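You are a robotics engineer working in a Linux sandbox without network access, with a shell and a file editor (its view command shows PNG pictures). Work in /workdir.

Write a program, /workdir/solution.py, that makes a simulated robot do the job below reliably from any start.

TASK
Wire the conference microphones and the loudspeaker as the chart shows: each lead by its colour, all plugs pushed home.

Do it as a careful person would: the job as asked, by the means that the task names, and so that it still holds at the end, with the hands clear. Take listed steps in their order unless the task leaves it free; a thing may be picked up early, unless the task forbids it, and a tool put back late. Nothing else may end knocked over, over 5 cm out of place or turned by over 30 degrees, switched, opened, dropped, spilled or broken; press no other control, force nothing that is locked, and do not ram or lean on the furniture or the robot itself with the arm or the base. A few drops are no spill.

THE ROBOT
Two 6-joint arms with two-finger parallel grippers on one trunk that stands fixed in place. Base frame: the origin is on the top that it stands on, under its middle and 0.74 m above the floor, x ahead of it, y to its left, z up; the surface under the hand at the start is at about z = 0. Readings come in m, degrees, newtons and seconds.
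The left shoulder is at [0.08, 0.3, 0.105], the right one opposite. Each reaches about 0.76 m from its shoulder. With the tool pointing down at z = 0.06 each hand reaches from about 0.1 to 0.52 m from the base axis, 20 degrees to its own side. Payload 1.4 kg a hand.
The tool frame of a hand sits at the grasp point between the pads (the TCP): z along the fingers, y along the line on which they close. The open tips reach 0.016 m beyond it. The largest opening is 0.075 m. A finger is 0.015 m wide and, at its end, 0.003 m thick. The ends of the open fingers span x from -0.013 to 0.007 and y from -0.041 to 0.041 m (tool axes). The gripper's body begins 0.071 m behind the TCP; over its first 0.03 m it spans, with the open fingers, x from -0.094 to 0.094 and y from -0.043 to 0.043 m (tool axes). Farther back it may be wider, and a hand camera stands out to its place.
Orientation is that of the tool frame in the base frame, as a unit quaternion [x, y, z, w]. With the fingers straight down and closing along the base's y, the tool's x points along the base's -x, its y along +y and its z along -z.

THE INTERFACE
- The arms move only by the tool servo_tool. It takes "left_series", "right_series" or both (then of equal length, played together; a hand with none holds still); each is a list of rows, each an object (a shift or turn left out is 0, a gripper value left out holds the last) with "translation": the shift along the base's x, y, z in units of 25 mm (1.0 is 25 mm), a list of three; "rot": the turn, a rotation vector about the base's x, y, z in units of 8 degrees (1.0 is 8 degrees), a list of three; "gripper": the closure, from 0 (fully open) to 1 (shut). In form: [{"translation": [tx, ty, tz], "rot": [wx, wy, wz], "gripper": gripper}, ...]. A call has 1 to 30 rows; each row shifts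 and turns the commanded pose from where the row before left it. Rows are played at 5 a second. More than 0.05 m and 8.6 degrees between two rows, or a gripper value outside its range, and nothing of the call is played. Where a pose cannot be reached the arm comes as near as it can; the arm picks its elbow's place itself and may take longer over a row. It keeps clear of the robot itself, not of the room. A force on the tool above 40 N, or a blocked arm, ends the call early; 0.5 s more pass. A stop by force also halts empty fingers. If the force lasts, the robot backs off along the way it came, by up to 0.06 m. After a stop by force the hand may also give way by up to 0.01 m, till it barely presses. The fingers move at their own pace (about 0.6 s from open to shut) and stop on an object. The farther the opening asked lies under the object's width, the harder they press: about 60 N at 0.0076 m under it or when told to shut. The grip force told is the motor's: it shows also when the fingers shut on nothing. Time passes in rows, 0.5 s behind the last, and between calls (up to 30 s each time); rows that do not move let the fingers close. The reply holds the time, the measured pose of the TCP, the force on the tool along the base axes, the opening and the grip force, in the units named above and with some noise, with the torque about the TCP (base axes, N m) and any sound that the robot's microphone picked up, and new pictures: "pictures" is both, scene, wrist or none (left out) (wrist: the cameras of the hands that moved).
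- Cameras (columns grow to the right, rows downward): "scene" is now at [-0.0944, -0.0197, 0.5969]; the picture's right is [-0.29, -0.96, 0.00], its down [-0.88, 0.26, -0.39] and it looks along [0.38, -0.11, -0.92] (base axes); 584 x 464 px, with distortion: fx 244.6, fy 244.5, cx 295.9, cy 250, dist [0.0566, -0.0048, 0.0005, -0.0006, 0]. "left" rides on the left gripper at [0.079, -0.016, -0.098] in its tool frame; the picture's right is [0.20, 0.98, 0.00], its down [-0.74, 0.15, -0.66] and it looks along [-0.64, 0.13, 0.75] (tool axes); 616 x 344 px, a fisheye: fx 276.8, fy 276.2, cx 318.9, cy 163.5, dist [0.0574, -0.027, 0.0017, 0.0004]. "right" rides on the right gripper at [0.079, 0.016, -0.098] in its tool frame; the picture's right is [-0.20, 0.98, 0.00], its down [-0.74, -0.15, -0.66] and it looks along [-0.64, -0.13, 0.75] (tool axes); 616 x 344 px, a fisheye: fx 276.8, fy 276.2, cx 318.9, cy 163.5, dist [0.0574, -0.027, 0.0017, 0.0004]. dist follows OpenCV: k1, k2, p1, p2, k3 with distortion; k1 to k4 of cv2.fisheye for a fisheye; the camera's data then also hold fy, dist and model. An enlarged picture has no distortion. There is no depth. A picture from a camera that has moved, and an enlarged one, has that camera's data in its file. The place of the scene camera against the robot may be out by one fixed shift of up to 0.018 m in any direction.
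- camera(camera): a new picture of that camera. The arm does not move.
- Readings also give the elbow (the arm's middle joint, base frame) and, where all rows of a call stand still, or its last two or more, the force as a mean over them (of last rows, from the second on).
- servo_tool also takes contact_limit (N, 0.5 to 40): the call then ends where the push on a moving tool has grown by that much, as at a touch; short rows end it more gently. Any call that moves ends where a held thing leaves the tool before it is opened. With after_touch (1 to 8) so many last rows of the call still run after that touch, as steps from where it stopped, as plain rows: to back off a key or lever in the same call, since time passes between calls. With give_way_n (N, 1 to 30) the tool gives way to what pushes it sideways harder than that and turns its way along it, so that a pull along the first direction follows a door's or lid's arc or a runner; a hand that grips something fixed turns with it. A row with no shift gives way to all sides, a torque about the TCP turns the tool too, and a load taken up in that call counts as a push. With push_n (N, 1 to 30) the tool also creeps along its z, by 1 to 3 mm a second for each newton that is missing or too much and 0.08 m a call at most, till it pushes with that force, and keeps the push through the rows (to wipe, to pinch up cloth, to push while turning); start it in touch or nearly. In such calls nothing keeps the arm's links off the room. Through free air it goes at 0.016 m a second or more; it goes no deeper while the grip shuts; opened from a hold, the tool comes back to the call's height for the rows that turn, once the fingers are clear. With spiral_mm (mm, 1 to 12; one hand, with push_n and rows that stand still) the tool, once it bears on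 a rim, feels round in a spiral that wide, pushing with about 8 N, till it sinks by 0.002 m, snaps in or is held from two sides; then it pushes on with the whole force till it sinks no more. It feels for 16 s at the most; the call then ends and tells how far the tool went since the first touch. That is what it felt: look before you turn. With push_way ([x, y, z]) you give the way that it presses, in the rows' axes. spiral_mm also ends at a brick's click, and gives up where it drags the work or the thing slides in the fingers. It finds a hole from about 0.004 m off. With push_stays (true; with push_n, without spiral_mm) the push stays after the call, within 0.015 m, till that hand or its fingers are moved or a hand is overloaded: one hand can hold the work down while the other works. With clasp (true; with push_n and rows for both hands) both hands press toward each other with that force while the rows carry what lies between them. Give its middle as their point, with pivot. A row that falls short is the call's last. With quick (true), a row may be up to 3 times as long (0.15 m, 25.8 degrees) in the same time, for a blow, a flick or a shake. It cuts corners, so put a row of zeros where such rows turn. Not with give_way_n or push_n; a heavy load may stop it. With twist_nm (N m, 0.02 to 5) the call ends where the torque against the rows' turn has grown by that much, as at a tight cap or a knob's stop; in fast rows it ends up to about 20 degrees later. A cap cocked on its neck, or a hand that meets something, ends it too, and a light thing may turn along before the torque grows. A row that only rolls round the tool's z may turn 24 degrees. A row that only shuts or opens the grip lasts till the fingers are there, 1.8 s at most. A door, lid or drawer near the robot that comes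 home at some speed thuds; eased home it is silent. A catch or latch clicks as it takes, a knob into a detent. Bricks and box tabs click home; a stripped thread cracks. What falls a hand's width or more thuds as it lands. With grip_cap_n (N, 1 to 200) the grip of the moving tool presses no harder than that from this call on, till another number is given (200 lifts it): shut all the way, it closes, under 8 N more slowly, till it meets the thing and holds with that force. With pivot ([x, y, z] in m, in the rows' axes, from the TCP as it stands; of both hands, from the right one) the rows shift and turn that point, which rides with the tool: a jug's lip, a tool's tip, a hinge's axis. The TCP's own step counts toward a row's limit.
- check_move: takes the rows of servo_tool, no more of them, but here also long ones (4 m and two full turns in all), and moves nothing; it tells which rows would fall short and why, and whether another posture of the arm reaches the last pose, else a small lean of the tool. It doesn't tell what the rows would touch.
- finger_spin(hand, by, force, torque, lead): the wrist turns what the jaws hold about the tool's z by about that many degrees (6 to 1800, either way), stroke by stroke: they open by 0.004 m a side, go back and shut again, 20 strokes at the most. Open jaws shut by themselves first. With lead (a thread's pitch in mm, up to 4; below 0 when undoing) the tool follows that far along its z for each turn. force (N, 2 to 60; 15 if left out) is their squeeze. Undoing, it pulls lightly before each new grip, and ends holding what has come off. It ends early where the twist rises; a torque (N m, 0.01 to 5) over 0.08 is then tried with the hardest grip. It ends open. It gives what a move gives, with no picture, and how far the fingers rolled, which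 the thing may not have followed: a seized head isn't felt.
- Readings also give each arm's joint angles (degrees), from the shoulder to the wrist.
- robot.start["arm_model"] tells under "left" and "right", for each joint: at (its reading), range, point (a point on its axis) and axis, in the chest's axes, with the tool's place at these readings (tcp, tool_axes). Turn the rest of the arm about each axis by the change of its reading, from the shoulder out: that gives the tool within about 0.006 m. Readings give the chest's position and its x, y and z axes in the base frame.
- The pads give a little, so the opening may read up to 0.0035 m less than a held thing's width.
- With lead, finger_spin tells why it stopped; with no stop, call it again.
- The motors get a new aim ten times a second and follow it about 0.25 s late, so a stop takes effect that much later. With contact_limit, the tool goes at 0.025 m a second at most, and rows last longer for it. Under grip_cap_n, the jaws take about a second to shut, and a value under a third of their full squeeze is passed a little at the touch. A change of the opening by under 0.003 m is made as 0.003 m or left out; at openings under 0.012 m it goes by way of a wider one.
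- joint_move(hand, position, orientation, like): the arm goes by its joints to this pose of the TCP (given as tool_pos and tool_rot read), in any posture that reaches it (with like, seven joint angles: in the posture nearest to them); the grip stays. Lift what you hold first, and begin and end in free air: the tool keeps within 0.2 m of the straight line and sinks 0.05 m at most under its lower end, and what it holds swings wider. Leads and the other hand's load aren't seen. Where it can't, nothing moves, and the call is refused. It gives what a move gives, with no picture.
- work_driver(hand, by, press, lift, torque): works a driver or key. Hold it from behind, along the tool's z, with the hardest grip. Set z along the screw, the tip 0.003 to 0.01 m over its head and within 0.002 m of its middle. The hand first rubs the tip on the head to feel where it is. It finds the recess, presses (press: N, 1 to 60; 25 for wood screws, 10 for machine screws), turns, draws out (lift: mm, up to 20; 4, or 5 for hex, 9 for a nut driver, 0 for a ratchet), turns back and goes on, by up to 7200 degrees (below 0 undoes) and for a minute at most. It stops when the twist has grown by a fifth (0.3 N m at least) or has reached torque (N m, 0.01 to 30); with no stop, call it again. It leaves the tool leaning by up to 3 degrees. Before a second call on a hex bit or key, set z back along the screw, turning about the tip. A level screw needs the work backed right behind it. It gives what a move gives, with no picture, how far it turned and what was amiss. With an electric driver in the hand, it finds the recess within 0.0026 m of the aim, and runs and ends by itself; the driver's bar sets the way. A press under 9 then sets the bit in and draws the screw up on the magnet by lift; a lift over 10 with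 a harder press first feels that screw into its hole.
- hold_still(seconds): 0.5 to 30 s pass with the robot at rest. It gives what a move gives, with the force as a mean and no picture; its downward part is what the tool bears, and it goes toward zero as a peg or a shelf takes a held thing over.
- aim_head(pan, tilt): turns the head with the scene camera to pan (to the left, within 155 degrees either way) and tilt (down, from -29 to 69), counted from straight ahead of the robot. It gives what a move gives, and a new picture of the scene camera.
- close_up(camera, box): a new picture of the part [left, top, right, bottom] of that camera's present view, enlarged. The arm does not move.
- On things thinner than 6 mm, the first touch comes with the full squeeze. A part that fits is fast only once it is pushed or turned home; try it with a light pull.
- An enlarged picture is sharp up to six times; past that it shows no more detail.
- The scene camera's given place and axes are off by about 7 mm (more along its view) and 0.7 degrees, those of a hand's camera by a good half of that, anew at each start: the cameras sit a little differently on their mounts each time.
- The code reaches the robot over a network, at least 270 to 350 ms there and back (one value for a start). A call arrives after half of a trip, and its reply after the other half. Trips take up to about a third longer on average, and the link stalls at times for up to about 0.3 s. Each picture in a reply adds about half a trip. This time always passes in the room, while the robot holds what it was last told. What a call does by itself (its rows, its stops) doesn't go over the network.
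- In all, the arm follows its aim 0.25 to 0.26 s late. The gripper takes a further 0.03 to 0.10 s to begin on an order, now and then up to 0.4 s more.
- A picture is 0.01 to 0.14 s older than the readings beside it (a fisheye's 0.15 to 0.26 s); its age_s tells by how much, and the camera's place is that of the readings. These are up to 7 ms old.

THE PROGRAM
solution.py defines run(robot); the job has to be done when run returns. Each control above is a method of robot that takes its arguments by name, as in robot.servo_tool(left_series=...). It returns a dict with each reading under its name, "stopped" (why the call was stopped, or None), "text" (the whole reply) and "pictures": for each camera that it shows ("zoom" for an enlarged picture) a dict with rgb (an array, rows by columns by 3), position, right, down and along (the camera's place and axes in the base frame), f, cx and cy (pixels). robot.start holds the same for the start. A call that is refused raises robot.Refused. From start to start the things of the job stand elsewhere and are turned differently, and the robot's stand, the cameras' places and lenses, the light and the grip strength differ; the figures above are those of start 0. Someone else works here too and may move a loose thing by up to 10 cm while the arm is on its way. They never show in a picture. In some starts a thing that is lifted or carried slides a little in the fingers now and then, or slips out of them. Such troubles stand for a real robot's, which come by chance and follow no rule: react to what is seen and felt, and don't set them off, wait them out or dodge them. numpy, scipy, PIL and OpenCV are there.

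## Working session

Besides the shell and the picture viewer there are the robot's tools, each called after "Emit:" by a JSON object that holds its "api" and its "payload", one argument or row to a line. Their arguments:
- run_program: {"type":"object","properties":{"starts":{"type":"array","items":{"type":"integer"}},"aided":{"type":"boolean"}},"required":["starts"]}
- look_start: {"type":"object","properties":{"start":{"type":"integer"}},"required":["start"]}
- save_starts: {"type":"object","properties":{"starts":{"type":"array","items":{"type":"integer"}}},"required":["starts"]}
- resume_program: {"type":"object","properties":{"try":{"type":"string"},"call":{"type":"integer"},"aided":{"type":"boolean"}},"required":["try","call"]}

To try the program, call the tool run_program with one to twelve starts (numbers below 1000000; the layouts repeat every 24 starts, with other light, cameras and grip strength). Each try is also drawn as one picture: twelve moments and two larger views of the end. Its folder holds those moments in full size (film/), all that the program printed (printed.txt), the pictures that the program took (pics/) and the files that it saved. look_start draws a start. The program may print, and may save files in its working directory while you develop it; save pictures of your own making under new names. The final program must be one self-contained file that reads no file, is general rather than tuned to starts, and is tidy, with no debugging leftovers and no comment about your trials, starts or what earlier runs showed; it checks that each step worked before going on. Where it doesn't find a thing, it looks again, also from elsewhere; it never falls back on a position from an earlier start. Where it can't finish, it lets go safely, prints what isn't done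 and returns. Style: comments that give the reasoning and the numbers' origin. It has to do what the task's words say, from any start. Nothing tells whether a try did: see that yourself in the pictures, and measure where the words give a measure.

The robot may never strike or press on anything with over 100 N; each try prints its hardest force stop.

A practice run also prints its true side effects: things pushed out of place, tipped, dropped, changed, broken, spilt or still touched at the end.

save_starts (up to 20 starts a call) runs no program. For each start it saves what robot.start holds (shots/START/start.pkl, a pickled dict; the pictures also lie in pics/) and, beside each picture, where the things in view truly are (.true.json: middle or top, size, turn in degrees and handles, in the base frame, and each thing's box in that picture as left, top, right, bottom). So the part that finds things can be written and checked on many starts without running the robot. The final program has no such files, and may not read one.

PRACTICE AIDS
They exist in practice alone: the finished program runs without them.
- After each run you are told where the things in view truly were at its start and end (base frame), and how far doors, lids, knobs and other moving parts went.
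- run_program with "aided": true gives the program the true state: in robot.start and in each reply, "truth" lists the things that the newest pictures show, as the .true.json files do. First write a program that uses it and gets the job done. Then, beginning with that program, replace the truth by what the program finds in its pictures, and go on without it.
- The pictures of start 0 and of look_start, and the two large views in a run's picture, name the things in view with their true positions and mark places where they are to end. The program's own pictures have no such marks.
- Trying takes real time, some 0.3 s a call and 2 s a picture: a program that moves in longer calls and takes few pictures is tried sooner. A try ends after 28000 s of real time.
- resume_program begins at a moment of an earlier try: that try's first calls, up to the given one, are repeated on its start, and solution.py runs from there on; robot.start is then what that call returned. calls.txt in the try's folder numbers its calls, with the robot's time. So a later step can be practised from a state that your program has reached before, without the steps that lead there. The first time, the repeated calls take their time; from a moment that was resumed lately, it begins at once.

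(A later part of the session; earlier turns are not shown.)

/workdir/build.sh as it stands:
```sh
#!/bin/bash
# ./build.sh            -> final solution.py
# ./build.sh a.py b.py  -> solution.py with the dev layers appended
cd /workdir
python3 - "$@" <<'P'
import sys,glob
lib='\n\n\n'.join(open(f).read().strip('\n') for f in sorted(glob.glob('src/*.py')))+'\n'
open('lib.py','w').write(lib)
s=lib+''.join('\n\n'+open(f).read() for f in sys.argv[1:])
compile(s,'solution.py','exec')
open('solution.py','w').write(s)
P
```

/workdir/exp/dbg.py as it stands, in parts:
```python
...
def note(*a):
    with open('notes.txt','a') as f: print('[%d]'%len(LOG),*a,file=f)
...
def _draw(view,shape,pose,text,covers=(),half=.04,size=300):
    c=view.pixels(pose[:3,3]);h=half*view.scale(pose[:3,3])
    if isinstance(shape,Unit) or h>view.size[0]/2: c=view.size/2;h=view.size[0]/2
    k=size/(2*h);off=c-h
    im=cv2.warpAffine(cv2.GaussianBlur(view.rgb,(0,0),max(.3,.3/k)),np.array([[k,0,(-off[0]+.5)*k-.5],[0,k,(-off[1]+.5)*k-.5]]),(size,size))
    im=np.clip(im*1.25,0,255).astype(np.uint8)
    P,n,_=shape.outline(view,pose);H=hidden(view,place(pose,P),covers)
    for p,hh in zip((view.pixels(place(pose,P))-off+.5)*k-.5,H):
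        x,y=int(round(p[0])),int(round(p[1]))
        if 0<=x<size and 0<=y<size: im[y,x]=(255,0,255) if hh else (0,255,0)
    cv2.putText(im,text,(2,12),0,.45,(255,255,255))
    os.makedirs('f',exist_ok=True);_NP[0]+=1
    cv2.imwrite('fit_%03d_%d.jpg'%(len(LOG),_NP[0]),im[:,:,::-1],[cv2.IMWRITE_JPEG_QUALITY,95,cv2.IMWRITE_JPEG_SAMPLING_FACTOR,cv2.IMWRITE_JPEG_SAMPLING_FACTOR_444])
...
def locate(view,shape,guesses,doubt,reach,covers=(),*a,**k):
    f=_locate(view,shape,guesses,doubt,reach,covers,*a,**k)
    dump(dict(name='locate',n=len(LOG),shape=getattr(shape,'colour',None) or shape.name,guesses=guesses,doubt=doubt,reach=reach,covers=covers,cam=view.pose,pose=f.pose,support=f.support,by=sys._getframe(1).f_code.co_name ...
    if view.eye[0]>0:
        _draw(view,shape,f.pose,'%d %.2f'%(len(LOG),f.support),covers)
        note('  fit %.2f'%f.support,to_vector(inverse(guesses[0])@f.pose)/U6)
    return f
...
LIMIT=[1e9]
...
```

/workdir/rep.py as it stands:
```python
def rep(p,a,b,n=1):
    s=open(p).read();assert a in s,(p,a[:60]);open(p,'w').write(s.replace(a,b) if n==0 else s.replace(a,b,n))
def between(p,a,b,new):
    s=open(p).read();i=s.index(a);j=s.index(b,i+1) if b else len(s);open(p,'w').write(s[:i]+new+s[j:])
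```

```bash
cd /workdir && cat src/70_plan.py src/80_sight.py
```

```text
# ------------------------------------------------------------------------------------------------
# Choosing grips and places.  Many choices are drawn up, each gets a cost, and the cheapest is taken.
# ------------------------------------------------------------------------------------------------

# From where a hand first looks, in its tool frame: the arms may be 0.03 m off, and against each
# other 0.045 m.  The shift to the camera's side keeps the goal near the middle of the picture.
STAND_OFF = shift(0.02, 0, -0.062)
LOOK_OPENING, NEAR_OPENING = 0.06, 0.034
BETWEEN_ARMS = np.array([0.25, 0.0])  # where both hands reach best
LEASH = 0.22  # a cable is 0.325 m long; 0.03 m at each end runs straight on, the rest is slack
DETOUR = 14  # the cost of laying a plug down and picking it up again; an easy step costs 0 to 2
TAIL = np.array([PLUG_TAIL - 0.03, 0, 0])  # where that straight end stops
LINE_OF_SIGHT = np.array([-0.57, 0, 0.82])  # from a hand's camera to its fingertips
TURNED_OVER = turn(X, np.array([0, np.pi]))  # a plug is the same either way up
# A plug that is home, in its socket's frame: nose down, its y toward the front.
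SEATED = shift(z=PLUG_FACE) @ turn(Y, 90 * DEG) @ turn(X, -90 * DEG)
# Plans stay this far inside the joints' ranges, to leave room for steering by sight.  A straight
# elbow and a wrist swayed by a right angle steer badly, so they get more.
SPARE_LOW, SPARE_HIGH = np.array([[6, 6, 22, 7, 14, 8], [6, 6, 6, 7, 14, 8]]) * DEG


def grasp(lean, along, depth):
    """The tool's pose in a plug's frame, the jaws closing along the plug's y.

    At a `lean` of 0 the fingers come straight down on the lying plug, the camera over its cable;
    at 90 degrees they come from behind, at -90 from the front.  The point `along` the plug's axis
    lies `depth` behind the middle of the fingertips.
    """
    return shift(x=along) @ turn(Y, np.pi - lean) @ shift(z=depth - FINGERTIP[0, Z])


def plugging_grasp(pitch):
    """By the wide faces, so that the hand leans toward the front by `pitch` when the plug is in."""
    return turn(X, 90 * DEG) @ grasp(90 * DEG + pitch, 0, 6 * MM)


def improve(costs_of, middle, spread):
    """The cheapest row of numbers and its cost, sought at random and then round the best ones."""
    samples = RANDOM.normal(middle, spread, (2500, len(middle)))
    costs = costs_of(samples, np.inf)
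    for share in np.geomspace(0.4, 0.1, 5 * np.isfinite(costs).any()):
        best = np.argsort(costs)[:min(np.isfinite(costs).sum(), 12)]
        near = RANDOM.normal(RANDOM.choice(samples[best], 250), share * spread)
        samples = np.vstack([samples[best], near])
        costs = np.r_[costs[best], costs_of(near, costs[best].max())]
    return costs.min(), samples[costs.argmin()]


def posture_cost(hand, tools):
    q = joints_for(hand, tools)
    spare = np.minimum(q - JOINT_LOW - SPARE_LOW, JOINT_HIGH - SPARE_HIGH - q).min(-1)
    return np.where(spare > 0, 1 - ramp(spare, 0, 12 * DEG), np.inf)


def swollen(balls, points):
    """Balls that allow for a hand whose place at some point is known, but its turn only to 3°."""
    centres, radii = balls
    return centres, radii + 3 * DEG * length(centres - points[..., None, :])


def stand_cost(bench, hand, tools, opening, by_sight=False):
    """How awkward tool poses are; infinite where out of reach or too near to something.

    A hand that is steered `by_sight` of what stands on the table may come much nearer to it.  If
    need be, a fingertip may slide down a casing's side.
    """
    costs = posture_cost(hand, tools)
    fine = np.isfinite(costs)
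    balls = arm_balls(hand, joints_for(hand, tools[fine]), opening)
    if by_sight:
        balls = swollen(balls, place(tools[fine], [0, 0, FINGERTIP[0, Z]]))
    room = bench.clearance(balls, table=not by_sight) - (0 if by_sight else 0.015)
    room[(balls[0][..., Z] < balls[1]).any(-1)] = -1
    costs[fine] += np.interp(room / MM, [-3, 3, 20], [8, 1.5, 0], left=np.inf)
    return costs


def approach_cost(bench, hand, tools, opening, by_sight=False):
    """The cost of standing at tool poses and of coming to them along the fingers."""
    return (stand_cost(bench, hand, tools, opening, by_sight)
            + stand_cost(bench, hand, tools @ STAND_OFF, LOOK_OPENING))


@dataclass
class Pick:
    cost: float
    grasp: np.ndarray = None
    opening: float = NEAR_OPENING
    part: str = "body"


def plan_pick(bench, hand, plug, pose, key, whim=0.0):
    """The best way for a hand to pick up a plug that is meant for a socket.

    It is best taken by the body.  A flat plug is then passed on, and leans round 20 degrees leave
    its nose free for that; those round 170 are the same with the hand turned about.  A round plug
    goes in as it is picked up, which takes a lean of about 140.  Any other grip only serves to lay
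    the plug down in a better way.  `whim` adds chance, so that a failed way is not tried for ever.
    """
    quarter, tilt, lean = choices(range(4), range(-24, 25, 12),
                                  [*range(-30, 61, 10), 126, 132, 138, 143, *range(150, 211, 10)])
    if plug.is_round:
        leans, which = np.unique(lean, return_inverse=True)
        _, costs = plugging_costs(bench, hand, plug, key, grasp(leans * DEG, 0, 0))
        onward = costs.min(0)[which] + np.abs(lean - 132) / 20
    else:
        onward = (plan_plugging(bench, hand, plug, key)[0]
                  + np.minimum(np.abs(lean - 20), np.abs(lean - 165) + 30) / 20)
    picks = []
    for part, along, opening in (("body", -1, 34), ("body", -1, 25), ("boot", -20, 16)):
        depth = np.where(plug.is_round & (lean == 143), 2, 3.5)  # leaning so, it nears the table
        grasps = turn(X, (90 * quarter + tilt) * DEG) @ grasp(lean * DEG, along * MM, depth * MM)
        costs = (approach_cost(bench, hand, pose @ grasps, opening * MM, True)
                 + np.minimum(onward if part == "body" else np.inf,
                              DETOUR + 3 * np.abs(np.sin(lean * DEG)))
                 + np.abs(tilt) / 10 + (34 - opening) / 6 + whim * RANDOM.random(len(lean)))
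        picks.append(Pick(costs.min(), grasps[costs.argmin()], opening * MM, part))
    return min(picks, key=lambda pick: pick.cost)


def plugging_costs(bench, hand, plug, key, grasps):
    """The ways round that a plug may sit in a socket, and their costs (rows) for some grasps."""
    seats = SEATED @ turn(X, np.arange(0, 360, 10 if plug.is_round else 180) * DEG)
    local = seats[:, None] @ grasps
    aside = np.abs(np.arctan2(local[..., Y, Z], local[..., X, Z])).ravel()
    tools = bench.socket(key) @ local.reshape(-1, 4, 4)
    above = shift(z=plug.tip - PLUG_FACE + 0.01) @ tools
    costs = (approach_cost(bench, hand, above, 2 * PLUG_RADIUS, True) + posture_cost(hand, tools)
             + np.where(aside < 55 * DEG, aside / (20 * DEG), np.inf))  # it steers by the label
    lean = np.arctan2(grasps[..., X, Z], -grasps[..., X, X])
    in_view = np.abs(lean - 135 * DEG) < 17 * DEG  # else the camera does not see into the socket
    return seats, costs.reshape(len(seats), -1) + np.where(in_view, 0, np.inf)


def plan_seat(bench, hand, plug, key, grasp):
    """The cost of plugging in with a grasp, and the plug's pose then in the socket's frame."""
    seats, costs = plugging_costs(bench, hand, plug, key, grasp)
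    return costs.min(), seats[costs.argmin()]


def plan_plugging(bench, hand, plug, key):
    """The cost and the best grasp for plugging into a socket.

    The more the hand leans, the further it is from the goosenecks and the loudspeaker's tower, but
    the flatter is its camera's view of the socket.
    """
    pitches = np.arange(33, 52, 3)
    grasps = plugging_grasp(pitches * DEG)
    costs = plugging_costs(bench, hand, plug, key, grasps)[1].min(0) + pitches / 10
    return costs.min(), grasps[costs.argmin()]


def nose_grasp(quarter, slant):
    """The helper's grasp: on the nose's narrow or wide sides, in line with it or at a slant."""
    # The fingertips are 9 mm wide; their nearer corner stays half of that from the plug's body.
    along = PLUG_FACE + 4.5 * MM * (1 + np.sin(slant))
    return turn(X, quarter * 90 * DEG) @ grasp(slant - 90 * DEG, along, 3 * MM * np.sin(slant))


def hands_clear(grasp_a, grasps_b):
    """Whether two hands on one plug keep clear of each other, either of them open."""
    def bulk(grasps, opening):
        centres, radii = hand_balls(opening)
        return swollen((place(grasps, centres), radii), np.zeros(3))

    return np.all([ball_clearance(bulk(grasp_a, a), bulk(grasps_b, b)) > 1 * MM
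                   for a, b in ((0.016, NEAR_OPENING), (NEAR_OPENING, 0.008))], 0)


@dataclass
class Meeting:
    cost: float
    pose: np.ndarray = None  # of the plug
    grasps: dict = None  # by hand


def plan_meeting(bench, worker, hold, vice, other_end, anchored):
    """Where the worker, with the grasp `hold`, and the helper, with `vice`, can share a plug.

    The plug stays about level with the worker above it: the cable then hangs down out of the way.
    Little height and nearness to the lead's `other_end` disturb the lead least; if that end is
    `anchored` in a socket, the cable's length is a hard limit.  The cameras should look down, as
    the table is a plainer background than the room.
    """
    helper = OTHER[worker]
    vices = (TURNED_OVER @ vice)[hands_clear(hold, TURNED_OVER @ vice)]
    if not len(vices):
        return Meeting(np.inf)
    wrist_up = np.arctan2(-hold[Y, Z], -hold[Z, Z])

    def meetings(samples):
        side, x, y, z, yaw, dip, roll = samples.T
        # Halfway between straight across and straight at the helper's base suits both arms.
        yaw = yaw + np.arctan2(ARM_BASE[helper][Y] - y, (ARM_BASE[helper][X] - x) / 2)
        poses = shift(x, y, z) @ turn(Z, yaw) @ turn(Y, dip) @ turn(X, wrist_up + roll)
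        return poses, {helper: vices[-np.int_(side > 0)], worker: hold}

    def costs_of(samples, limit):
        poses, grasps = meetings(samples)
        tools = {hand: poses @ each for hand, each in grasps.items()}
        stretch = length(place(poses, TAIL) - other_end)
        costs = (length(samples[:, 5:]) / (30 * DEG) + np.abs(poses[:, Z, 3] - 0.12) / 0.04
                 + np.maximum(stretch - 0.14, 0) / 0.05
                 + np.where(anchored & (stretch > LEASH), np.inf, 0))
        for hand in tools:  # reach first, as clearances take long to work out
            costs += ramp(tools[hand][:, Z, :3] @ LINE_OF_SIGHT, -0.1, 0.5)
            fine = costs < limit
            costs[fine] += np.where(posture_cost(hand, tools[hand][fine]) < 1, 0, np.inf)
        for hand in tools:
            fine = costs < limit
            costs[fine] += approach_cost(bench, hand, tools[hand][fine], NEAR_OPENING)
        return costs

    cost, best = improve(costs_of, np.r_[0, BETWEEN_ARMS, 0.15, 0, 0, 0],
                         np.r_[1, 0.08, 0.1, 0.03, 25 * DEG, 20 * DEG, 20 * DEG])
    return Meeting(cost, *meetings(best))


def plan_hand_over(bench, worker, hold, final, other_end, anchored):
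    """The two meetings by which the worker changes from the grasp `hold` to the `final` one."""
    lowest, best = np.inf, None
    for slant, quarter in itertools.product((0, 30, 60), (0, 1)):
        cost = slant / 20 + quarter
        if cost + 2.5 < lowest:  # else it could not be much better
            vice = nose_grasp(quarter, slant * DEG)
            both = [plan_meeting(bench, worker, each, vice, other_end, anchored)
                    for each in (hold, final)]
            cost += both[0].cost + both[1].cost
            if cost < lowest:
                lowest, best = cost, both
    if best is None:
        raise Setback("the hands cannot meet")
    return best


def plan_lay_down(bench, hand, plug, held, near, anchor):
    """The tool pose that lays a held plug down near a point, so that it is easy to take again."""
    corners = np.vstack([place(held, plug.corners), *fingers(FINGER_CORNERS, NEAR_OPENING)])
    again = turn(X, np.pi) @ grasp(143 * DEG, 0, 0) if plug.is_round else grasp(20 * DEG, 0, 0)

    def tools_for(samples):
        x, y, yaw, lean = samples.T
        tools = shift(x, y) @ turn(Z, yaw) @ turn(Y, np.pi - lean)
        return shift(z=3 * MM - place(tools, corners)[..., Z].min(-1)) @ tools

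    def costs_of(samples, limit):
        tools = tools_for(samples)
        poses = tools @ held
        costs = (length((poses[:, :3, 3] - near)[:, :2]) / 0.03 + 5 * np.abs(poses[:, Z, X])
                 + posture_cost(hand, tools))
        if anchor is not None:
            costs += np.maximum(length(place(poses, TAIL) - anchor) - LEASH + 0.02, 0) / 0.004
        fine = costs < limit
        lying = shift(*poses[fine, :2, 3].T, PLUG_RADIUS) @ turn(Z, heading(poses[fine]))
        room = bench.clearance((place(lying, [TAIL, -TAIL]), np.zeros(2)), table=False)
        costs[fine] += (approach_cost(bench, hand, shift(z=0.03) @ tools[fine], NEAR_OPENING)
                        + 4 * (1 - ramp(room, 0.01, 0.06)))
        for spring in (-25, 0, 25):  # its cable may turn it once it is let go
            tools = lying @ turn(Z, spring * DEG) @ again
            costs[fine] += np.minimum(approach_cost(bench, hand, tools, NEAR_OPENING, True), 6)
        return costs

    cost, best = improve(costs_of, np.r_[near[:2], 0, 0], np.r_[0.07, 0.07, 2, 25 * DEG])
    if cost == np.inf:
        raise Setback("there is no place to lay the plug down")
    return tools_for(best)
# ------------------------------------------------------------------------------------------------
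# What the head camera finds on the table
# ------------------------------------------------------------------------------------------------

TILE = 0.22  # the radius of a view with about a pixel to the millimetre
TILES = grid((0.46, 0.22, 0.7), (0, -0.28, 0.28, -0.56, 0.56), 0.02).reshape(-1, 3)


class Lookout:
    def __init__(self, rig, bench):
        self.rig, self.bench = rig, bench
        self.pan = None
        self.duds = []  # the places where a hand has gone for a plug in vain

    def view(self, middle, radius):
        """Turns the head only for what lies far to a side, where the lens is least true."""
        pan = 30 * round(np.arctan2(middle[Y], middle[X] + 0.3) / (75 * DEG))
        if pan != self.pan:
            self.rig.call("aim_head", pan=pan, tilt=50)
            self.pan = pan
        return head_view(self.rig, middle, radius, self.bench.head_fix)

    def find_units(self):
        """Search the table for all units.  Their known height shows the camera's error in that."""
        units, sightings = self.bench.units, []
        for middle in TILES:
            view = self.view(middle, TILE)
            sightings += sight_units(view, middle, 0.3, units.values())
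            fits = best_sightings(sightings)
            if sum(fit.support > 0.75 for fit in fits.values()) == len(units):
                break
        if len(fits) < len(units):
            raise Setback(f"not in sight: {', '.join(set(units) - set(fits))}")
        height = np.median([fit.pose[Z, 3] for fit in fits.values()])
        for name, fit in fits.items():
            units[name].pose = at_level(view, fit.pose, height)
        self.bench.correct(UP * (UNIT_HEIGHT - height))
        self.bench.mark_row()

    def read_chart(self):
        row = self.bench.row
        units = sorted(self.bench.units.values(), key=lambda unit: -unit.pose[:3, 3] @ row[:3, Y])
        guess = row @ CHART_FOOT @ shift(z=0.2)
        return Chart(units).read(self.view(guess[:3, 3], TILE), guess)

    def review(self, unit):
        """Follow a unit that has been moved, and strike off plugs that are no longer in it."""
        bench = self.bench
        plugs = {key: Plug(colour) for key, colour in bench.plugged.items() if key[0] == unit.name}
        middle = unit.pose[:3, 3]
        view = self.view(middle, TILE)
        fit = locate(view, unit, unit.pose @ turn(Z, np.array([0, -6, 6]) * DEG),
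                     (30, 30, 5, 0.01, 0.01, 8), 0.02,
                     [place(bench.socket(key) @ SEATED, plug.body) for key, plug in plugs.items()])
        if fit.support < 0.65:
            sightings = sight_units(view, middle, TILE, bench.units.values())
            fit = clearly_better(fit, best_sightings(sightings).get(unit.name, fit))
        if fit.support < 0.5:  # something hides it; the hand's camera will have to find it
            return
        unit.pose = at_level(view, fit.pose, UNIT_HEIGHT)
        for key, plug in plugs.items():
            seated = bench.socket(key) @ SEATED
            if fit_outline(view, plug, seated, (2, 2, 2, 1, 1, 1), 3 * MM).support < 0.3:
                del bench.plugged[key]

    def loose_plugs(self, plug, near, count):
        """The poses of up to `count` plugs that lie about, sought first `near` a point."""
        fits = []
        for middle in [near, *TILES[np.argsort(length(TILES - near))[:7]]]:
            view = self.view(middle, TILE)
            for pixel in plug_spots(view, plug.colour, view.scale(middle)):
                fits += [fit_loose_plug(view, plug, pixel, level)
                         for level in self.levels(view, pixel)]
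            found = []
            for fit in sorted(fits, key=lambda fit: -self.trust(fit)):
                pixel = view.pixels(fit.pose[:3, 3])
                if fit.support > 0.58 and all(length(view.pixels(other.pose[:3, 3]) - pixel)
                                              > 0.012 * view.scale(middle) for other in found):
                    found.append(fit)
            if sum(self.trust(fit) > 0.72 for fit in found) >= count:
                break
        return [fit.pose for fit in found[:count] if self.trust(fit) > self.trust(found[0]) - 0.2]

    def trust(self, fit):
        return fit.support - 0.06 * sum(length(fit.pose[:3, 3] - dud) < 0.015 for dud in self.duds)

    def levels(self, view, pixel):
        """What a loose plug that is seen at a pixel may rest on: the table, or a unit's top."""
        bench = self.bench
        for level in (0, UNIT_HEIGHT):
            spot = view.at_height(pixel, level + PLUG_RADIUS)
            sight = np.linspace(spot, (spot + view.eye) / 2, 100)
            borne = level == 0 or min(box_distance(spot, *each) for each in bench.casings()) < 0.012
            in_sight = min(box_distance(sight, *each).min() for each in bench.boxes()) > -7 * MM
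            if borne and in_sight and all(
                    length(sight - place(bench.socket(key), SEATED[:3, 3])).min() > 0.015
                    for key in bench.plugged):
                yield level

    def crosses_another(self, colour, near):
        """Whether a lead touches one of the others that still lie on the table."""
        view = self.view(near, TILE)
        scale = view.scale(near)
        own = ndimage.binary_dilation(lead_mask(view, colour, scale), iterations=round(3 * MM * scale))
        rows, columns = np.indices(own.shape)
        spots = view.at_height(np.dstack([columns, rows]), 0)
        own &= place(inverse(self.bench.row), spots)[..., X] < UNIT_FRONT - 0.03  # not the labels
        return any(np.sum(own & lead_mask(view, other, scale)) > 3 for other in COLOURS
                   if other != colour and other not in self.bench.plugged.values())


def at_level(view, pose, height):
    """A pose, slid along the line of sight to a height."""
    middle = pose[:3, 3]
    return shift(*view.at_height(view.pixels(middle), height) - middle) @ pose
```

```bash
cd /workdir && cat src/85_hands.py src/87_plugging.py src/90_job.py
```

```text
# ------------------------------------------------------------------------------------------------
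# Handling a plug
# ------------------------------------------------------------------------------------------------

# What the shut jaws read on each part, in mm: across the plug's y, across its z, and how far a
# reading may be from that.  The pads give by about a millimetre.
FLAT_WIDTHS = {"body": (16.0, 14.1, 1.6), "nose": (10.5, 7.0, 1.6), "boot": (7.0, 7.0, 4.0)}
ROUND_WIDTHS = {"body": (13.5, 13.5, 1.8), "boot": (7.0, 7.0, 4.0)}


def turned_like(pose, other, angles=(0, 180)):
    """A plug's pose, rolled by that one of some angles which brings it nearest to another."""
    options = pose @ turn(X, np.array(angles) * DEG)
    return options[(options[:, :3, :3] * other[:3, :3]).sum((1, 2)).argmax()]


def squared(held, angles):
    """A plug's pose in the tool frame after the jaws have centred it and squared it up."""
    pitch = np.arctan2(-held[Z, X], held[X, X])
    return turned_like(shift(held[X, 3], 0, held[Z, 3]) @ turn(Y, pitch), held, angles)


class Hands:
    def __init__(self, rig, bench):
        self.rig, self.bench = rig, bench
        self.plug = None  # the shape that is being handled
        self.anchor = None  # where its cable is fast, if the other end is in
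        self.held = {}  # hand -> the plug's pose in its tool frame
        self.engaged = set()  # the hands whose fingers are round the plug, open or shut
        self.mismatch = dict.fromkeys(HANDS, np.zeros(3))  # how far off a hand finds the other

    # -- moving ----------------------------------------------------------------------------------

    def fold(self, hand):
        """Lift a hand from where it starts and fold the arm, before anything is known of the room."""
        rig = self.rig
        tool, q = rig.tool(hand), rig.joints(hand)
        out = length(tool[:2, 3] - ARM_BASE[hand][:2])
        stops = [q, rest_joints(hand, q[0], out, min(tool[Z, 3] + 0.06, 0.3), 12 * DEG),
                 rest_joints(hand, q[0], out, 0.3, 40 * DEG), rest_joints(hand)]
        rig.follow(hand, np.vstack([joint_line(hand, a, b) for a, b in zip(stops, stops[1:])]))

    def calibrate(self, hand):
        """Find how the camera sits on a hand, against one background after another."""
        rig = self.rig
        for pitch, yaw in ((58, 0), (72, 0), (50, 0), (85, 0), (65, 20), (65, -20)):
            posture = rest_joints(hand, yaw * DEG, 0.24, 0.37, pitch * DEG)
            rig.follow(hand, joint_line(hand, rig.joints(hand), posture), FULL_OPENING)
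            backdrop = hand_view(rig, hand, 0.27, 0.07)
            sightings = []
            for opening in (0.04, 0.012):
                opening = rig.grip(hand, opening)
                view = hand_view(rig, hand, 0.27, 0.07)
                sightings.append((view, rig.tool(hand), opening, fingertip_pixels(view, backdrop)))
            rig.grip(hand, FULL_OPENING)
            fix = None if any(s[-1] is None for s in sightings) else fit_mount(sightings)
            if fix is not None:
                rig.mount[hand] = fix @ rig.mount[hand]
                rig.follow(hand, joint_line(hand, rig.joints(hand), rest_joints(hand)))
                return
        raise Setback(f"the {hand} camera does not show its fingertips")

    def travel(self, hand, goal, opening=None):
        """Go to joint angles by a free way; with a plug, slowly and within its cable's reach."""
        rig = self.rig

        def room(q):
            balls = rig.balls(hand, q)
            gaps = [self.bench.clearance(balls), ball_clearance(balls, rig.balls(OTHER[hand]))]
            if hand in self.held and self.anchor is not None:
                tail = place(tool_pose(hand, q) @ self.held[hand], TAIL)
                gaps.append(LEASH + 0.04 - length(tail - self.anchor))
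            return np.min(gaps, 0)

        if np.abs(goal - rig.joints(hand)).max() > 1.5 * DEG:
            pace = 0.015 if hand in self.held else 0.03
            rig.follow(hand, plan_route(hand, rig.joints(hand), goal, room, pace), opening)

    def stand_off(self, hand, tool):
        self.travel(hand, nearest_joints(hand, tool @ STAND_OFF), LOOK_OPENING)

    def rest(self, hand):
        self.travel(hand, rest_joints(hand))

    def shake_free(self, hand):
        """Lift a held plug by its lead's whole length, so that a lead across it slides off."""
        q = self.rig.joints(hand)
        self.travel(hand, np.r_[rest_joints(hand, q[0], 0.27, 0.42, 70 * DEG)[:5], q[5]])

    # -- gripping --------------------------------------------------------------------------------

    def look_at_plug(self, hand, guess, reach=0.012, enough=0.5):
        """The plug's pose as a hand's camera sees it, when it may be `reach` from a guess."""
        view = hand_view(self.rig, hand, 0.3 + 5 * reach, 0.15)
        fit = seek_plug(view, self.plug, guess, self.rig.finger_solids(hand), reach, enough)
        if fit.support < 0.45:
            raise Setback(f"the {hand} camera does not show the {self.plug.colour} plug")
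        return fit.pose

    def close_in(self, hand, pose, hold, opening=NEAR_OPENING):
        """Steer the open jaws round the plug, looking again after each move."""
        rig = self.rig
        self.engaged.add(hand)
        for back, tolerance in ((0.02, 0.11 * opening), (0.0, 2 * MM)):
            for _ in range(4):
                rig.glide(hand, pose @ hold @ shift(z=-back), opening=opening)
                pose = self.look_at_plug(hand, pose)
                distance, angle = gap(*(tool @ shift(z=FINGERTIP[0, Z]) for tool in
                                        (rig.tool(hand), pose @ hold @ shift(z=-back))))
                if distance < tolerance and angle < 5 * DEG:
                    break
                tolerance *= 1.25
            if distance > tolerance:
                raise Setback(f"the {hand} hand does not get to the plug")
        return pose

    def take(self, hand, pose, part):
        """Shut the jaws on a part of the plug; their opening shows which way round it is."""
        rig = self.rig
        held = inverse(rig.tool(hand)) @ pose
        width = rig.grip(hand, 0.0) / MM
        *widths, leeway = (ROUND_WIDTHS if self.plug.is_round else FLAT_WIDTHS)[part]
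        off = np.abs(width - np.array(widths))
        if off.min() > leeway:
            raise Setback(f"the {hand} hand shut on {width:.1f} mm, not on a plug's {part}")
        self.hold(hand, squared(held, [90 * k for k in range(4) if off[k % 2] == off.min()]))

    def hold(self, hand, held):
        self.held[hand] = held
        axis = place(held, grid(np.linspace(-0.03, self.plug.tip - 0.005, 7), 0, 0))
        self.rig.load[hand] = np.c_[axis, np.full(len(axis), PLUG_RADIUS)]

    def check_hold(self, hand, view):
        """Follow a plug that has slid in the jaws: along the pads, or turning between them.

        Its own cable, or a glint, can draw a fit aside, so the pose from the time of the grip is
        kept unless another one fits clearly better.
        """
        tool, covers = self.rig.tool(hand), self.rig.finger_solids(hand)
        pose = tool @ self.held[hand]
        fit = fit_outline(view, self.plug, pose, (0.01, 0.1, 0.01, 0.01, 0.01, 0.01), 0, covers,
                          axes=tool)
        if fit.support < 0.85:
            pads = tool @ shift(z=0.01)
            turned = pads @ turn(Y, np.array([0, -15, 15, -30, 30]) * DEG) @ inverse(pads) @ pose
            slid = locate(view, self.plug, turned, (2, 0.1, 2, 0.01, 2, 0.01), 0.009, covers, tool)
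            if slid.support > max(fit.support + 0.1, 0.6):
                fit = slid
                self.hold(hand, inverse(tool) @ slid.pose)
        if fit.support < 0.3:
            raise Setback(f"the {self.plug.colour} plug is no longer in place in the fingers")

    def let_go(self, hand, opening=NEAR_OPENING):
        """Open the jaws and draw them straight back."""
        rig = self.rig
        if rig.opening(hand) < opening - 10 * MM:
            rig.grip(hand, opening)
        self.held.pop(hand, None)
        self.engaged.discard(hand)
        rig.load[hand] = NO_LOAD
        path = joints_for(hand, rig.tool(hand) @ shift(z=np.linspace(-0.01, -0.06, 6)))
        rig.follow(hand, np.clip(path, JOINT_LOW, JOINT_HIGH))

    def lay_down(self, hand, near):
        tool = plan_lay_down(self.bench, hand, self.plug, self.held[hand], near, self.anchor)
        self.travel(hand, nearest_joints(hand, shift(z=0.03) @ tool))
        self.rig.glide(hand, tool, 0.005)
        self.let_go(hand)

    def pick(self, hand, pose, pick, plan):
        """Pick up a plug.  If from close by it proves to lie otherwise, `plan` makes a new pick."""
        rig = self.rig
        for _ in range(3):
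            self.stand_off(hand, pose @ pick.grasp)
            seen = self.look_at_plug(hand, pose, 0.035, 0.8)
            if gap(seen, pose)[1] < 16 * DEG:
                break
            pose = shift(*(pose - seen)[:3, 3]) @ seen
            pose[Z, 3] -= min(place(pose, self.plug.corners)[:, Z].min(), 0)
            pick = plan(hand, pose)
        seen = self.close_in(hand, seen, pick.grasp, pick.opening)
        self.take(hand, seen, pick.part)
        if gap(seen, pose)[0] < 0.035:  # else somebody has moved it
            self.bench.correct((seen - pose)[:3, 3] * [0.3, 0.3, 0])
        rig.glide(hand, shift(z=0.05) @ rig.tool(hand))
        return pick.part

    def pass_to(self, taker, meeting, part):
        rig, giver = self.rig, OTHER[taker]
        self.held[giver] = turned_like(self.held[giver], inverse(meeting.grasps[giver]))
        self.travel(giver, nearest_joints(giver, meeting.pose @ inverse(self.held[giver])))
        for last_try in (False, True):
            pose = rig.tool(giver) @ self.held[giver]
            guess = shift(*self.mismatch[taker]) @ pose
            self.stand_off(taker, guess @ meeting.grasps[taker])
            self.plug.jaws = rig.finger_solids(giver, inverse(self.held[giver]))
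            try:
                seen = self.look_at_plug(taker, guess, 0.035)
                seen = self.close_in(taker, seen, meeting.grasps[taker])
                self.take(taker, seen, part)
                break
            except Setback:
                if last_try or rig.opening(giver) < 2 * MM:
                    raise
            finally:
                self.plug.jaws = ()
            self.let_go(taker)
            self.check_hold(giver, hand_view(rig, giver, 0.45, 0.15))
        error = 0.8 * (seen - pose)[:3, 3]
        self.mismatch = {taker: error, giver: -error}
        self.let_go(giver)
# ------------------------------------------------------------------------------------------------
# Plugging in
# ------------------------------------------------------------------------------------------------

# The tip comes down a little behind the hole, leaning so that its front corner is lowest, and is
# then drawn toward the robot till it drops in.  (Pushed the other way, the leaning hand would wedge
# it against the plate.)  The nose's chamfer takes care of some 2.5 mm to either side.
TOUCH_DOWN, TILT = 3.5, -4


class Plugging:
    """One plug's way into a socket.  Places are those of its tip in the socket's frame, in mm."""

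    def __init__(self, hands, hand, key):
        self.hands, self.rig, self.plug = hands, hands.rig, hands.plug
        self.hand, self.key = hand, key
        self.unit = replace(hands.bench.units[key[0]])  # as this hand sees it, with its arm's errors
        self.cost, self.seat = plan_seat(hands.bench, hand, self.plug, key, inverse(hands.held[hand]))
        self.home = (PLUG_FACE - self.plug.tip) / MM
        self.snaps = None  # those that had been heard before this plug touched its socket

    def tool_for(self, x, y, z, tilt=0):
        return (self.unit.socket(self.key[1]) @ shift(x * MM, y * MM, z * MM) @ turn(Y, tilt * DEG)
                @ shift(z=-self.home * MM) @ self.seat @ inverse(self.hands.held[self.hand]))

    def point(self):
        return place(self.hands.held[self.hand], [self.plug.tip, 0, 0])

    def tip(self):
        frame = inverse(self.unit.socket(self.key[1])) @ self.rig.tool(self.hand)
        return place(frame, self.point()) / MM

    def look(self, first=False):
        """Where the tip is, from one picture that shows both the plug and the unit."""
        rig, hand, unit = self.rig, self.hand, self.unit
        view = hand_view(rig, hand, 0.45, 0.15)
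        self.hands.check_hold(hand, view)
        pose = rig.tool(hand) @ self.hands.held[hand]
        covers = rig.finger_solids(hand) + [place(pose, self.plug.body), place(pose, self.plug.nose)]
        guesses = (guesses_round(view, unit.pose, range(-36, 37, 12), (0, -5, 5)) if first
                   else guesses_round(view, unit.pose, (0, -7, 7)))
        fit = locate(view, unit, guesses, (20, 20, 20, 4, 4, 4), 0.04 if first else 0.015, covers)
        if fit.support < 0.45:
            raise Setback(f"the {hand} camera does not show {unit.name}")
        unit.pose = fit.pose
        return self.tip()

    def stroke(self, *stops):
        """Move through stops: (row, x, y, z, tilt, newtons toward the back, newtons upward)."""
        rows, *columns = np.array(stops).T
        x, y, z, tilt, *forces = (np.interp(np.arange(rows[-1]) + 1, rows, each) for each in columns)
        self.rig.stroke(self.hand, self.tool_for(x, y, z, tilt), self.point(),
                        np.transpose(forces) @ self.unit.pose[:3, [X, Z]].T)

    def press(self, force):
        self.rig.press(self.hand, self.point(), -force * self.unit.pose[:3, Z])

    def aim(self, aside):
        """Hover over the socket.  Coming from `aside` wipes a cable that lies there off it."""
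        with suppress(Setback):
            self.rig.glide(self.hand, self.tool_for(-4, aside, 15), 0.008)
        self.rig.glide(self.hand, self.tool_for(TOUCH_DOWN, 0, 10, TILT), 0.008)
        for _ in range(5):
            if np.all(np.abs(self.look() - (TOUCH_DOWN, 0, 6)) < (2.5, 1.5, 6)):
                break
            self.rig.glide(self.hand, self.tool_for(TOUCH_DOWN, 0, 5, TILT), 0.008)

    def enter(self, y):
        """Feel for the hole along a line, and push the plug in till it snaps."""
        self.snaps = self.rig.snaps
        # Metal on the plate has a friction of nearly 1, so the pull is as strong as the push.
        with suppress(Setback):
            self.stroke((0, TOUCH_DOWN, y, self.tip()[Z], TILT, 0, 0), (4, TOUCH_DOWN, y, 0, TILT, 0, 0),
                        (6, TOUCH_DOWN, y, -1, TILT, -1, -3), (20, -8, y, -2, TILT, -3, -3),
                        (28, -2, y, -6, 0, 0, -5))
        x, y, z = self.look()
        if z > -2:
            return
        if z > self.home + 12:
            with suppress(Setback):
                self.stroke((0, x, y, z, 0, 0, -5), (10, x, y, self.home + 4, 0, 0, -5))
        # Push fits take up to 24 N, and the joints' friction swallows up to 8.  The robot takes an
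        # arm for blocked if its command runs ahead by much more than 3 N in one call.
        for force in range(8, 36, 3):
            if self.rig.snaps == self.snaps:
                self.press(force)

    def is_home(self):
        self.press(0)
        return self.rig.snaps > self.snaps

    def withdraw(self):
        """Pull straight out, more gently than would lift the unit."""
        x, y, z = self.tip()
        if z < 0:
            self.stroke((0, x, y, z, 0, 0, 2), (10, x, y, 0, 0, 0, 2), (14, x, y, 12, 0, 0, 0))
        else:
            self.rig.glide(self.hand, self.tool_for(x, y, 12), 0.004)

    def run(self, side):
        """Put the plug in and push it home; its cable is to be kept to one `side` (1: the left)."""
        hands = self.hands
        hands.travel(self.hand, nearest_joints(self.hand, self.tool_for(-50, 30 * side, 42)))
        self.look(first=True)
        for aside, y in ((45, 0), (30, 0), (-30, 1.5), (0, -1.5)):
            self.aim(aside * side)
            with suppress(Setback):
                self.enter(y)
            if self.is_home():
                hands.bench.plugged[self.key] = self.plug.colour
                return hands.let_go(self.hand)
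            with suppress(Setback):
                self.withdraw()
            if self.look()[Z] < -2:  # carrying it off would drag the unit along
                self.press(3)
                hands.let_go(self.hand)
                break
        raise Setback(f"the {self.plug.colour} plug does not snap into {' '.join(self.key)}")
# ------------------------------------------------------------------------------------------------
# The job
# ------------------------------------------------------------------------------------------------

TRIES = 8  # for each plug; after half of them the other plugs get their turn first


def persist(step, *arguments):
    """Try a step up to three times."""
    for _ in range(2):
        with suppress(Setback):
            return step(*arguments)
    return step(*arguments)


class Job:
    def __init__(self, robot):
        self.rig, self.bench = Rig(robot), Bench()
        self.lookout, self.hands = Lookout(self.rig, self.bench), Hands(self.rig, self.bench)
        self.wiring = {}  # (unit, socket) -> colour
        self.tries = Counter()  # by (unit, socket)

    def prepare(self):
        for hand in HANDS:
            persist(self.hands.fold, hand)
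        for hand in HANDS:
            persist(self.hands.calibrate, hand)
        persist(self.lookout.find_units)
        self.wiring = persist(self.lookout.read_chart)

    def partner(self, key):
        """The socket at the other end of a socket's lead."""
        return next(other for other, colour in self.wiring.items()
                    if colour == self.wiring[key] and other != key)

    def missing(self):
        """The sockets that still lack their plugs, in the order in which to do them.

        The middle leads come first, which clears the table where the hands meet.  The round plugs
        come last, as they may have to be laid down on a free table.
        """
        def rank(key):
            own, other = (length(self.bench.socket(each)[:2, 3] - BETWEEN_ARMS)
                          for each in (key, self.partner(key)))
            return self.tries[key] // (TRIES // 2), Plug(self.wiring[key]).is_round, own + other, own

        return sorted((key for key in self.wiring if key not in self.bench.plugged), key=rank)

    def work(self):
        while True:
            for unit in self.bench.units.values():
                self.lookout.review(unit)
            keys = [key for key in self.missing() if self.tries[key] < TRIES]
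            if not keys:
                return
            try:
                self.connect(keys[0])
            except Setback as setback:
                print(f"{' '.join(keys[0])}: {setback}")
            self.tries[keys[0]] += 1
            persist(self.clear_hands, keys[0])

    def before(self, key):
        """A point on the table in front of a lead's sockets."""
        middle = (self.bench.socket(key) + self.bench.socket(self.partner(key)))[:3, 3] / 2
        return middle - 0.12 * self.bench.row[:3, X] - UP * (UNIT_HEIGHT - PLUG_RADIUS)

    def connect(self, key):
        """Bring a plug into a socket, or at least lay it down better than it was."""
        bench, hands, other = self.bench, self.hands, self.partner(key)
        plug = hands.plug = Plug(self.wiring[key])
        anchored = other in bench.plugged
        hands.anchor = place(bench.socket(other) @ SEATED, TAIL) if anchored else None
        crossed = not anchored and self.lookout.crosses_another(
            plug.colour, self.before(key) - 0.07 * bench.row[:3, X])
        poses = self.lookout.loose_plugs(plug, self.before(key), 2 - anchored)
        if not poses:
            raise Setback(f"no loose {plug.colour} plug is in sight")
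        toward_other = (bench.socket(other) - bench.socket(key))[:3, 3]
        whim = min(self.tries[key], 4)

        def plan(hand, pose):
            pick = plan_pick(bench, hand, plug, pose, key, whim)
            if pick.cost == np.inf:
                raise Setback(f"the {hand} hand cannot get at the {plug.colour} plug")
            return pick

        # Of two plugs, that on the socket's side is the better one: the lead then needs no twist.
        options = [(hand, pose, plan_pick(bench, hand, plug, pose, key, whim))
                   for hand in HANDS for pose in poses]
        costs = [pick.cost + 400 * pose[:3, 3] @ toward_other + whim * RANDOM.random()
                 for _, pose, pick in options]
        if min(costs) == np.inf:
            raise Setback(f"neither hand can get at the {plug.colour} plug")
        worker, pose, pick = options[np.argmin(costs)]
        self.lookout.duds.append(pose[:3, 3])
        part = hands.pick(worker, pose, pick, plan)
        self.lookout.duds.pop()
        if crossed:
            hands.shake_free(worker)
        cost, final = plan_plugging(bench, worker, plug, key)
        if part == "body" and not plug.is_round and cost < Plugging(hands, worker, key).cost:
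            other_end = hands.anchor if anchored else np.mean(poses, 0)[:3, 3]
            meetings = plan_hand_over(bench, worker, inverse(hands.held[worker]), final, other_end,
                                      anchored)
            hands.pass_to(OTHER[worker], meetings[0], "nose")
            hands.pass_to(worker, meetings[1], "body")
            hands.rest(OTHER[worker])
        plugging = Plugging(hands, worker, key)
        if part == "body" and plugging.cost < np.inf:
            side = np.sign(toward_other @ bench.row[:3, Y])
            plugging.run(-side if anchored else side)

    def clear_hands(self, key):
        """Lay down what is still held, and fold the arms."""
        rig, hands = self.rig, self.hands
        holding = [hand for hand in hands.held if rig.opening(hand) > 2 * MM][:1]
        for hand in sorted(HANDS, key=lambda hand: hand in holding):
            if hand in holding:
                with suppress(Setback):
                    hands.lay_down(hand, self.before(key))
            if hand in hands.engaged:
                hands.let_go(hand)
            hands.rest(hand)


def run(robot):
    job = Job(robot)
    try:
        job.prepare()
        job.work()
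    except Setback as setback:
        print(f"Cannot go on: {setback}")
    if not job.wiring:
        print("Not done: no lead is plugged in")
    for key in job.missing():
        print(f"Not done: the {job.wiring[key]} lead is not in {' '.join(key)}")
```

```bash
cd /workdir && python3 - <<'P'
from rep import rep
rep('exp/dbg.py',"getattr(shape,'colour',None) or shape.name","getattr(shape,'colour',None) or getattr(shape,'name','CHART')")
rep('exp/dbg.py',"if isinstance(shape,Unit) or h","if isinstance(shape,(Unit,Chart)) or h")
P
cat > exp/e18.py <<'P'
LIMIT[0]=100
P
./build.sh exp/dbg.py exp/e18.py; ls runs | tail -10; cat runs/029_start0*/notes.txt | tail; cat fits.py
```

```text
027_start5
028_start5
029_start0
029_start1
029_start10
029_start2
029_start20
029_start4
029_start7
029_start8
import sys
from dev import *
d=glob.glob('/workdir/runs/'+sys.argv[1]+'*')[0];a,b=(int(sys.argv[2]),int(sys.argv[3])) if len(sys.argv)>2 else (0,1e9)
F=sorted(glob.glob(d+'/fit_*.jpg'),key=lambda f:[int(x) for x in os.path.basename(f)[4:-4].split('_')])
F=[f for f in F if a<=int(os.path.basename(f).split('_')[1])<=b]
sc=float(sys.argv[4]) if len(sys.argv)>4 else 1
tile([cv2.imread(f)[:,:,::-1] for f in F],min(len(F),int(5/sc)),'/workdir/v/a.png',sc)cat: 'runs/029_start0*/notes.txt': No such file or directory
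```

Emit:
{"api": "run_program", "payload": {
  "starts": [3]
}}

```text
start 3: the program ran to its end; ended at 159 s after 88 calls; force stops 0; side effects: none; picture: runs/030_start3/film.png
truly, at the start (base frame, m): white lead middle [0.186, 0.178, 0.003]; white plug middle [0.275, 0.218, 0.008], turned -87.0 degrees; white plug middle [0.278, 0.146, 0.008], turned -87.0 degrees; red lead middle [0.236, 0.019, 0.003]; red plug middle [0.309, 0.082, 0.008], turned -71.0 degrees; red plug middle [0.332, 0.014, 0.008], turned -71.0 degrees; blue lead middle [0.218, -0.132, 0.003]; blue plug middle [0.308, -0.095, 0.008], turned -90.0 degrees; blue plug middle [0.308, -0.167, 0.008], turned -90.0 degrees; yellow lead middle [0.233, -0.309, 0.003]; yellow plug middle [0.327, -0.286, 0.008], turned -99.0 degrees; yellow plug middle [0.317, -0.358, 0.008], turned -98.0 degrees; loudspeaker middle [0.518, 0.249, 0.076], turned -79.0 degrees; guest microphone middle [0.463, -0.25, 0.115], turned -90.0 degrees; clerk microphone middle [0.46, -0.389, 0.115], turned -88.0 degrees; control unit middle [0.463, 0.08, 0.021], turned -90.0 degrees
truly, at the end (base frame, m): white lead middle [0.186, 0.178, 0.003]; white plug middle [0.275, 0.218, 0.008], turned -87.0 degrees; white plug middle [0.278, 0.146, 0.008], turned -87.0 degrees; red lead middle [0.402, 0.068, 0.117]; red plug middle [0.434, 0.024, 0.055], turned -180.0 degrees; red plug middle [0.334, 0.046, 0.021], turned 128.0 degrees; blue lead middle [0.218, -0.132, 0.003]; blue plug middle [0.308, -0.095, 0.008], turned -90.0 degrees; blue plug middle [0.308, -0.167, 0.008], turned -90.0 degrees; yellow lead middle [0.233, -0.309, 0.003]; yellow plug middle [0.327, -0.286, 0.008], turned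 -99.0 degrees; yellow plug middle [0.317, -0.358, 0.008], turned -98.0 degrees; guest microphone middle [0.463, -0.25, 0.115], turned -90.0 degrees; loudspeaker middle [0.518, 0.249, 0.076], turned -79.0 degrees; clerk microphone middle [0.46, -0.389, 0.115], turned -88.0 degrees; chair microphone middle [0.461, -0.099, 0.115], turned -90.0 degrees
Not done: the red lead is not in CHAIR IN
Not done: the blue lead is not in CHAIR OUT
Not done: the blue lead is not in GUEST IN
Not done: the yellow lead is not in GUEST OUT
Not done: the yellow lead is not in CLERK IN
Not done: the white lead is not in CONTROL SPEAKER
Not done: the white lead is not in SPEAKER IN
```

```bash
cd /workdir; grep -v '  fit' runs/030_start3/notes.txt | cut -c1-150; cat > exp/e19.py <<'P'
import builtins
def print(*a,**k):
    if 'file' in k: builtins.print(*a,**k)
    else: note('PRINT',*a)
P
./build.sh exp/dbg.py exp/e19.py
```

```text
[28] CHECKPOINT
[28] CONNECT ('CONTROL', 'MICS') t=28
[30] loose [309  87   7](19,0,-1) [332  19   7](18,1,-2)
[30] pick left t=28
[37] take left body 15.8 [-2.7 -0.2 13.7] lean 20
[38] pass_to right nose t=56
[52] take right nose 10.4 [ 1.9 -0.  35.4] lean -90
[52] let_go left t=78
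[54] pass_to left body t=82
[63] take left body 14.0 [-0.5 -0.1 11.6] lean 123
[63] let_go right t=104
[66] run t=113
[68]    tip [-49.9 -21.9  40.7] axis [-0.8  2.5] yaw 178.0
[71]    tip [2.4 1.3 0.8] axis [2.8 0.9] yaw 179.9
[73]    tip [-1.2 -0.2 -3.4] axis [0.2 0.1] yaw 179.9
[74]    press 8 [1.8, -1.6, 3.5] z 76.8
[75]    press 11 [1.8, -2.2, 8.2] z 74.0
[76]    press 14 [0.8, -0.5, 11.2] z 72.4
[77]    press 17 [1.1, -0.2, 14.6] z 70.5
[78] EXTRA None {'heard': 'snap'}
[78]    press 20 [-0.5, 1.4, 15.1] z 65.5
[79]    press 0 [-1.4, 1.3, 0.4] z 70.5
[79] HOME ('CONTROL', 'MICS') t=147
[79] let_go left t=147
[87] CHECKPOINT
[87] CONNECT ('CHAIR', 'IN') t=155
[87] END 1 t=155
```

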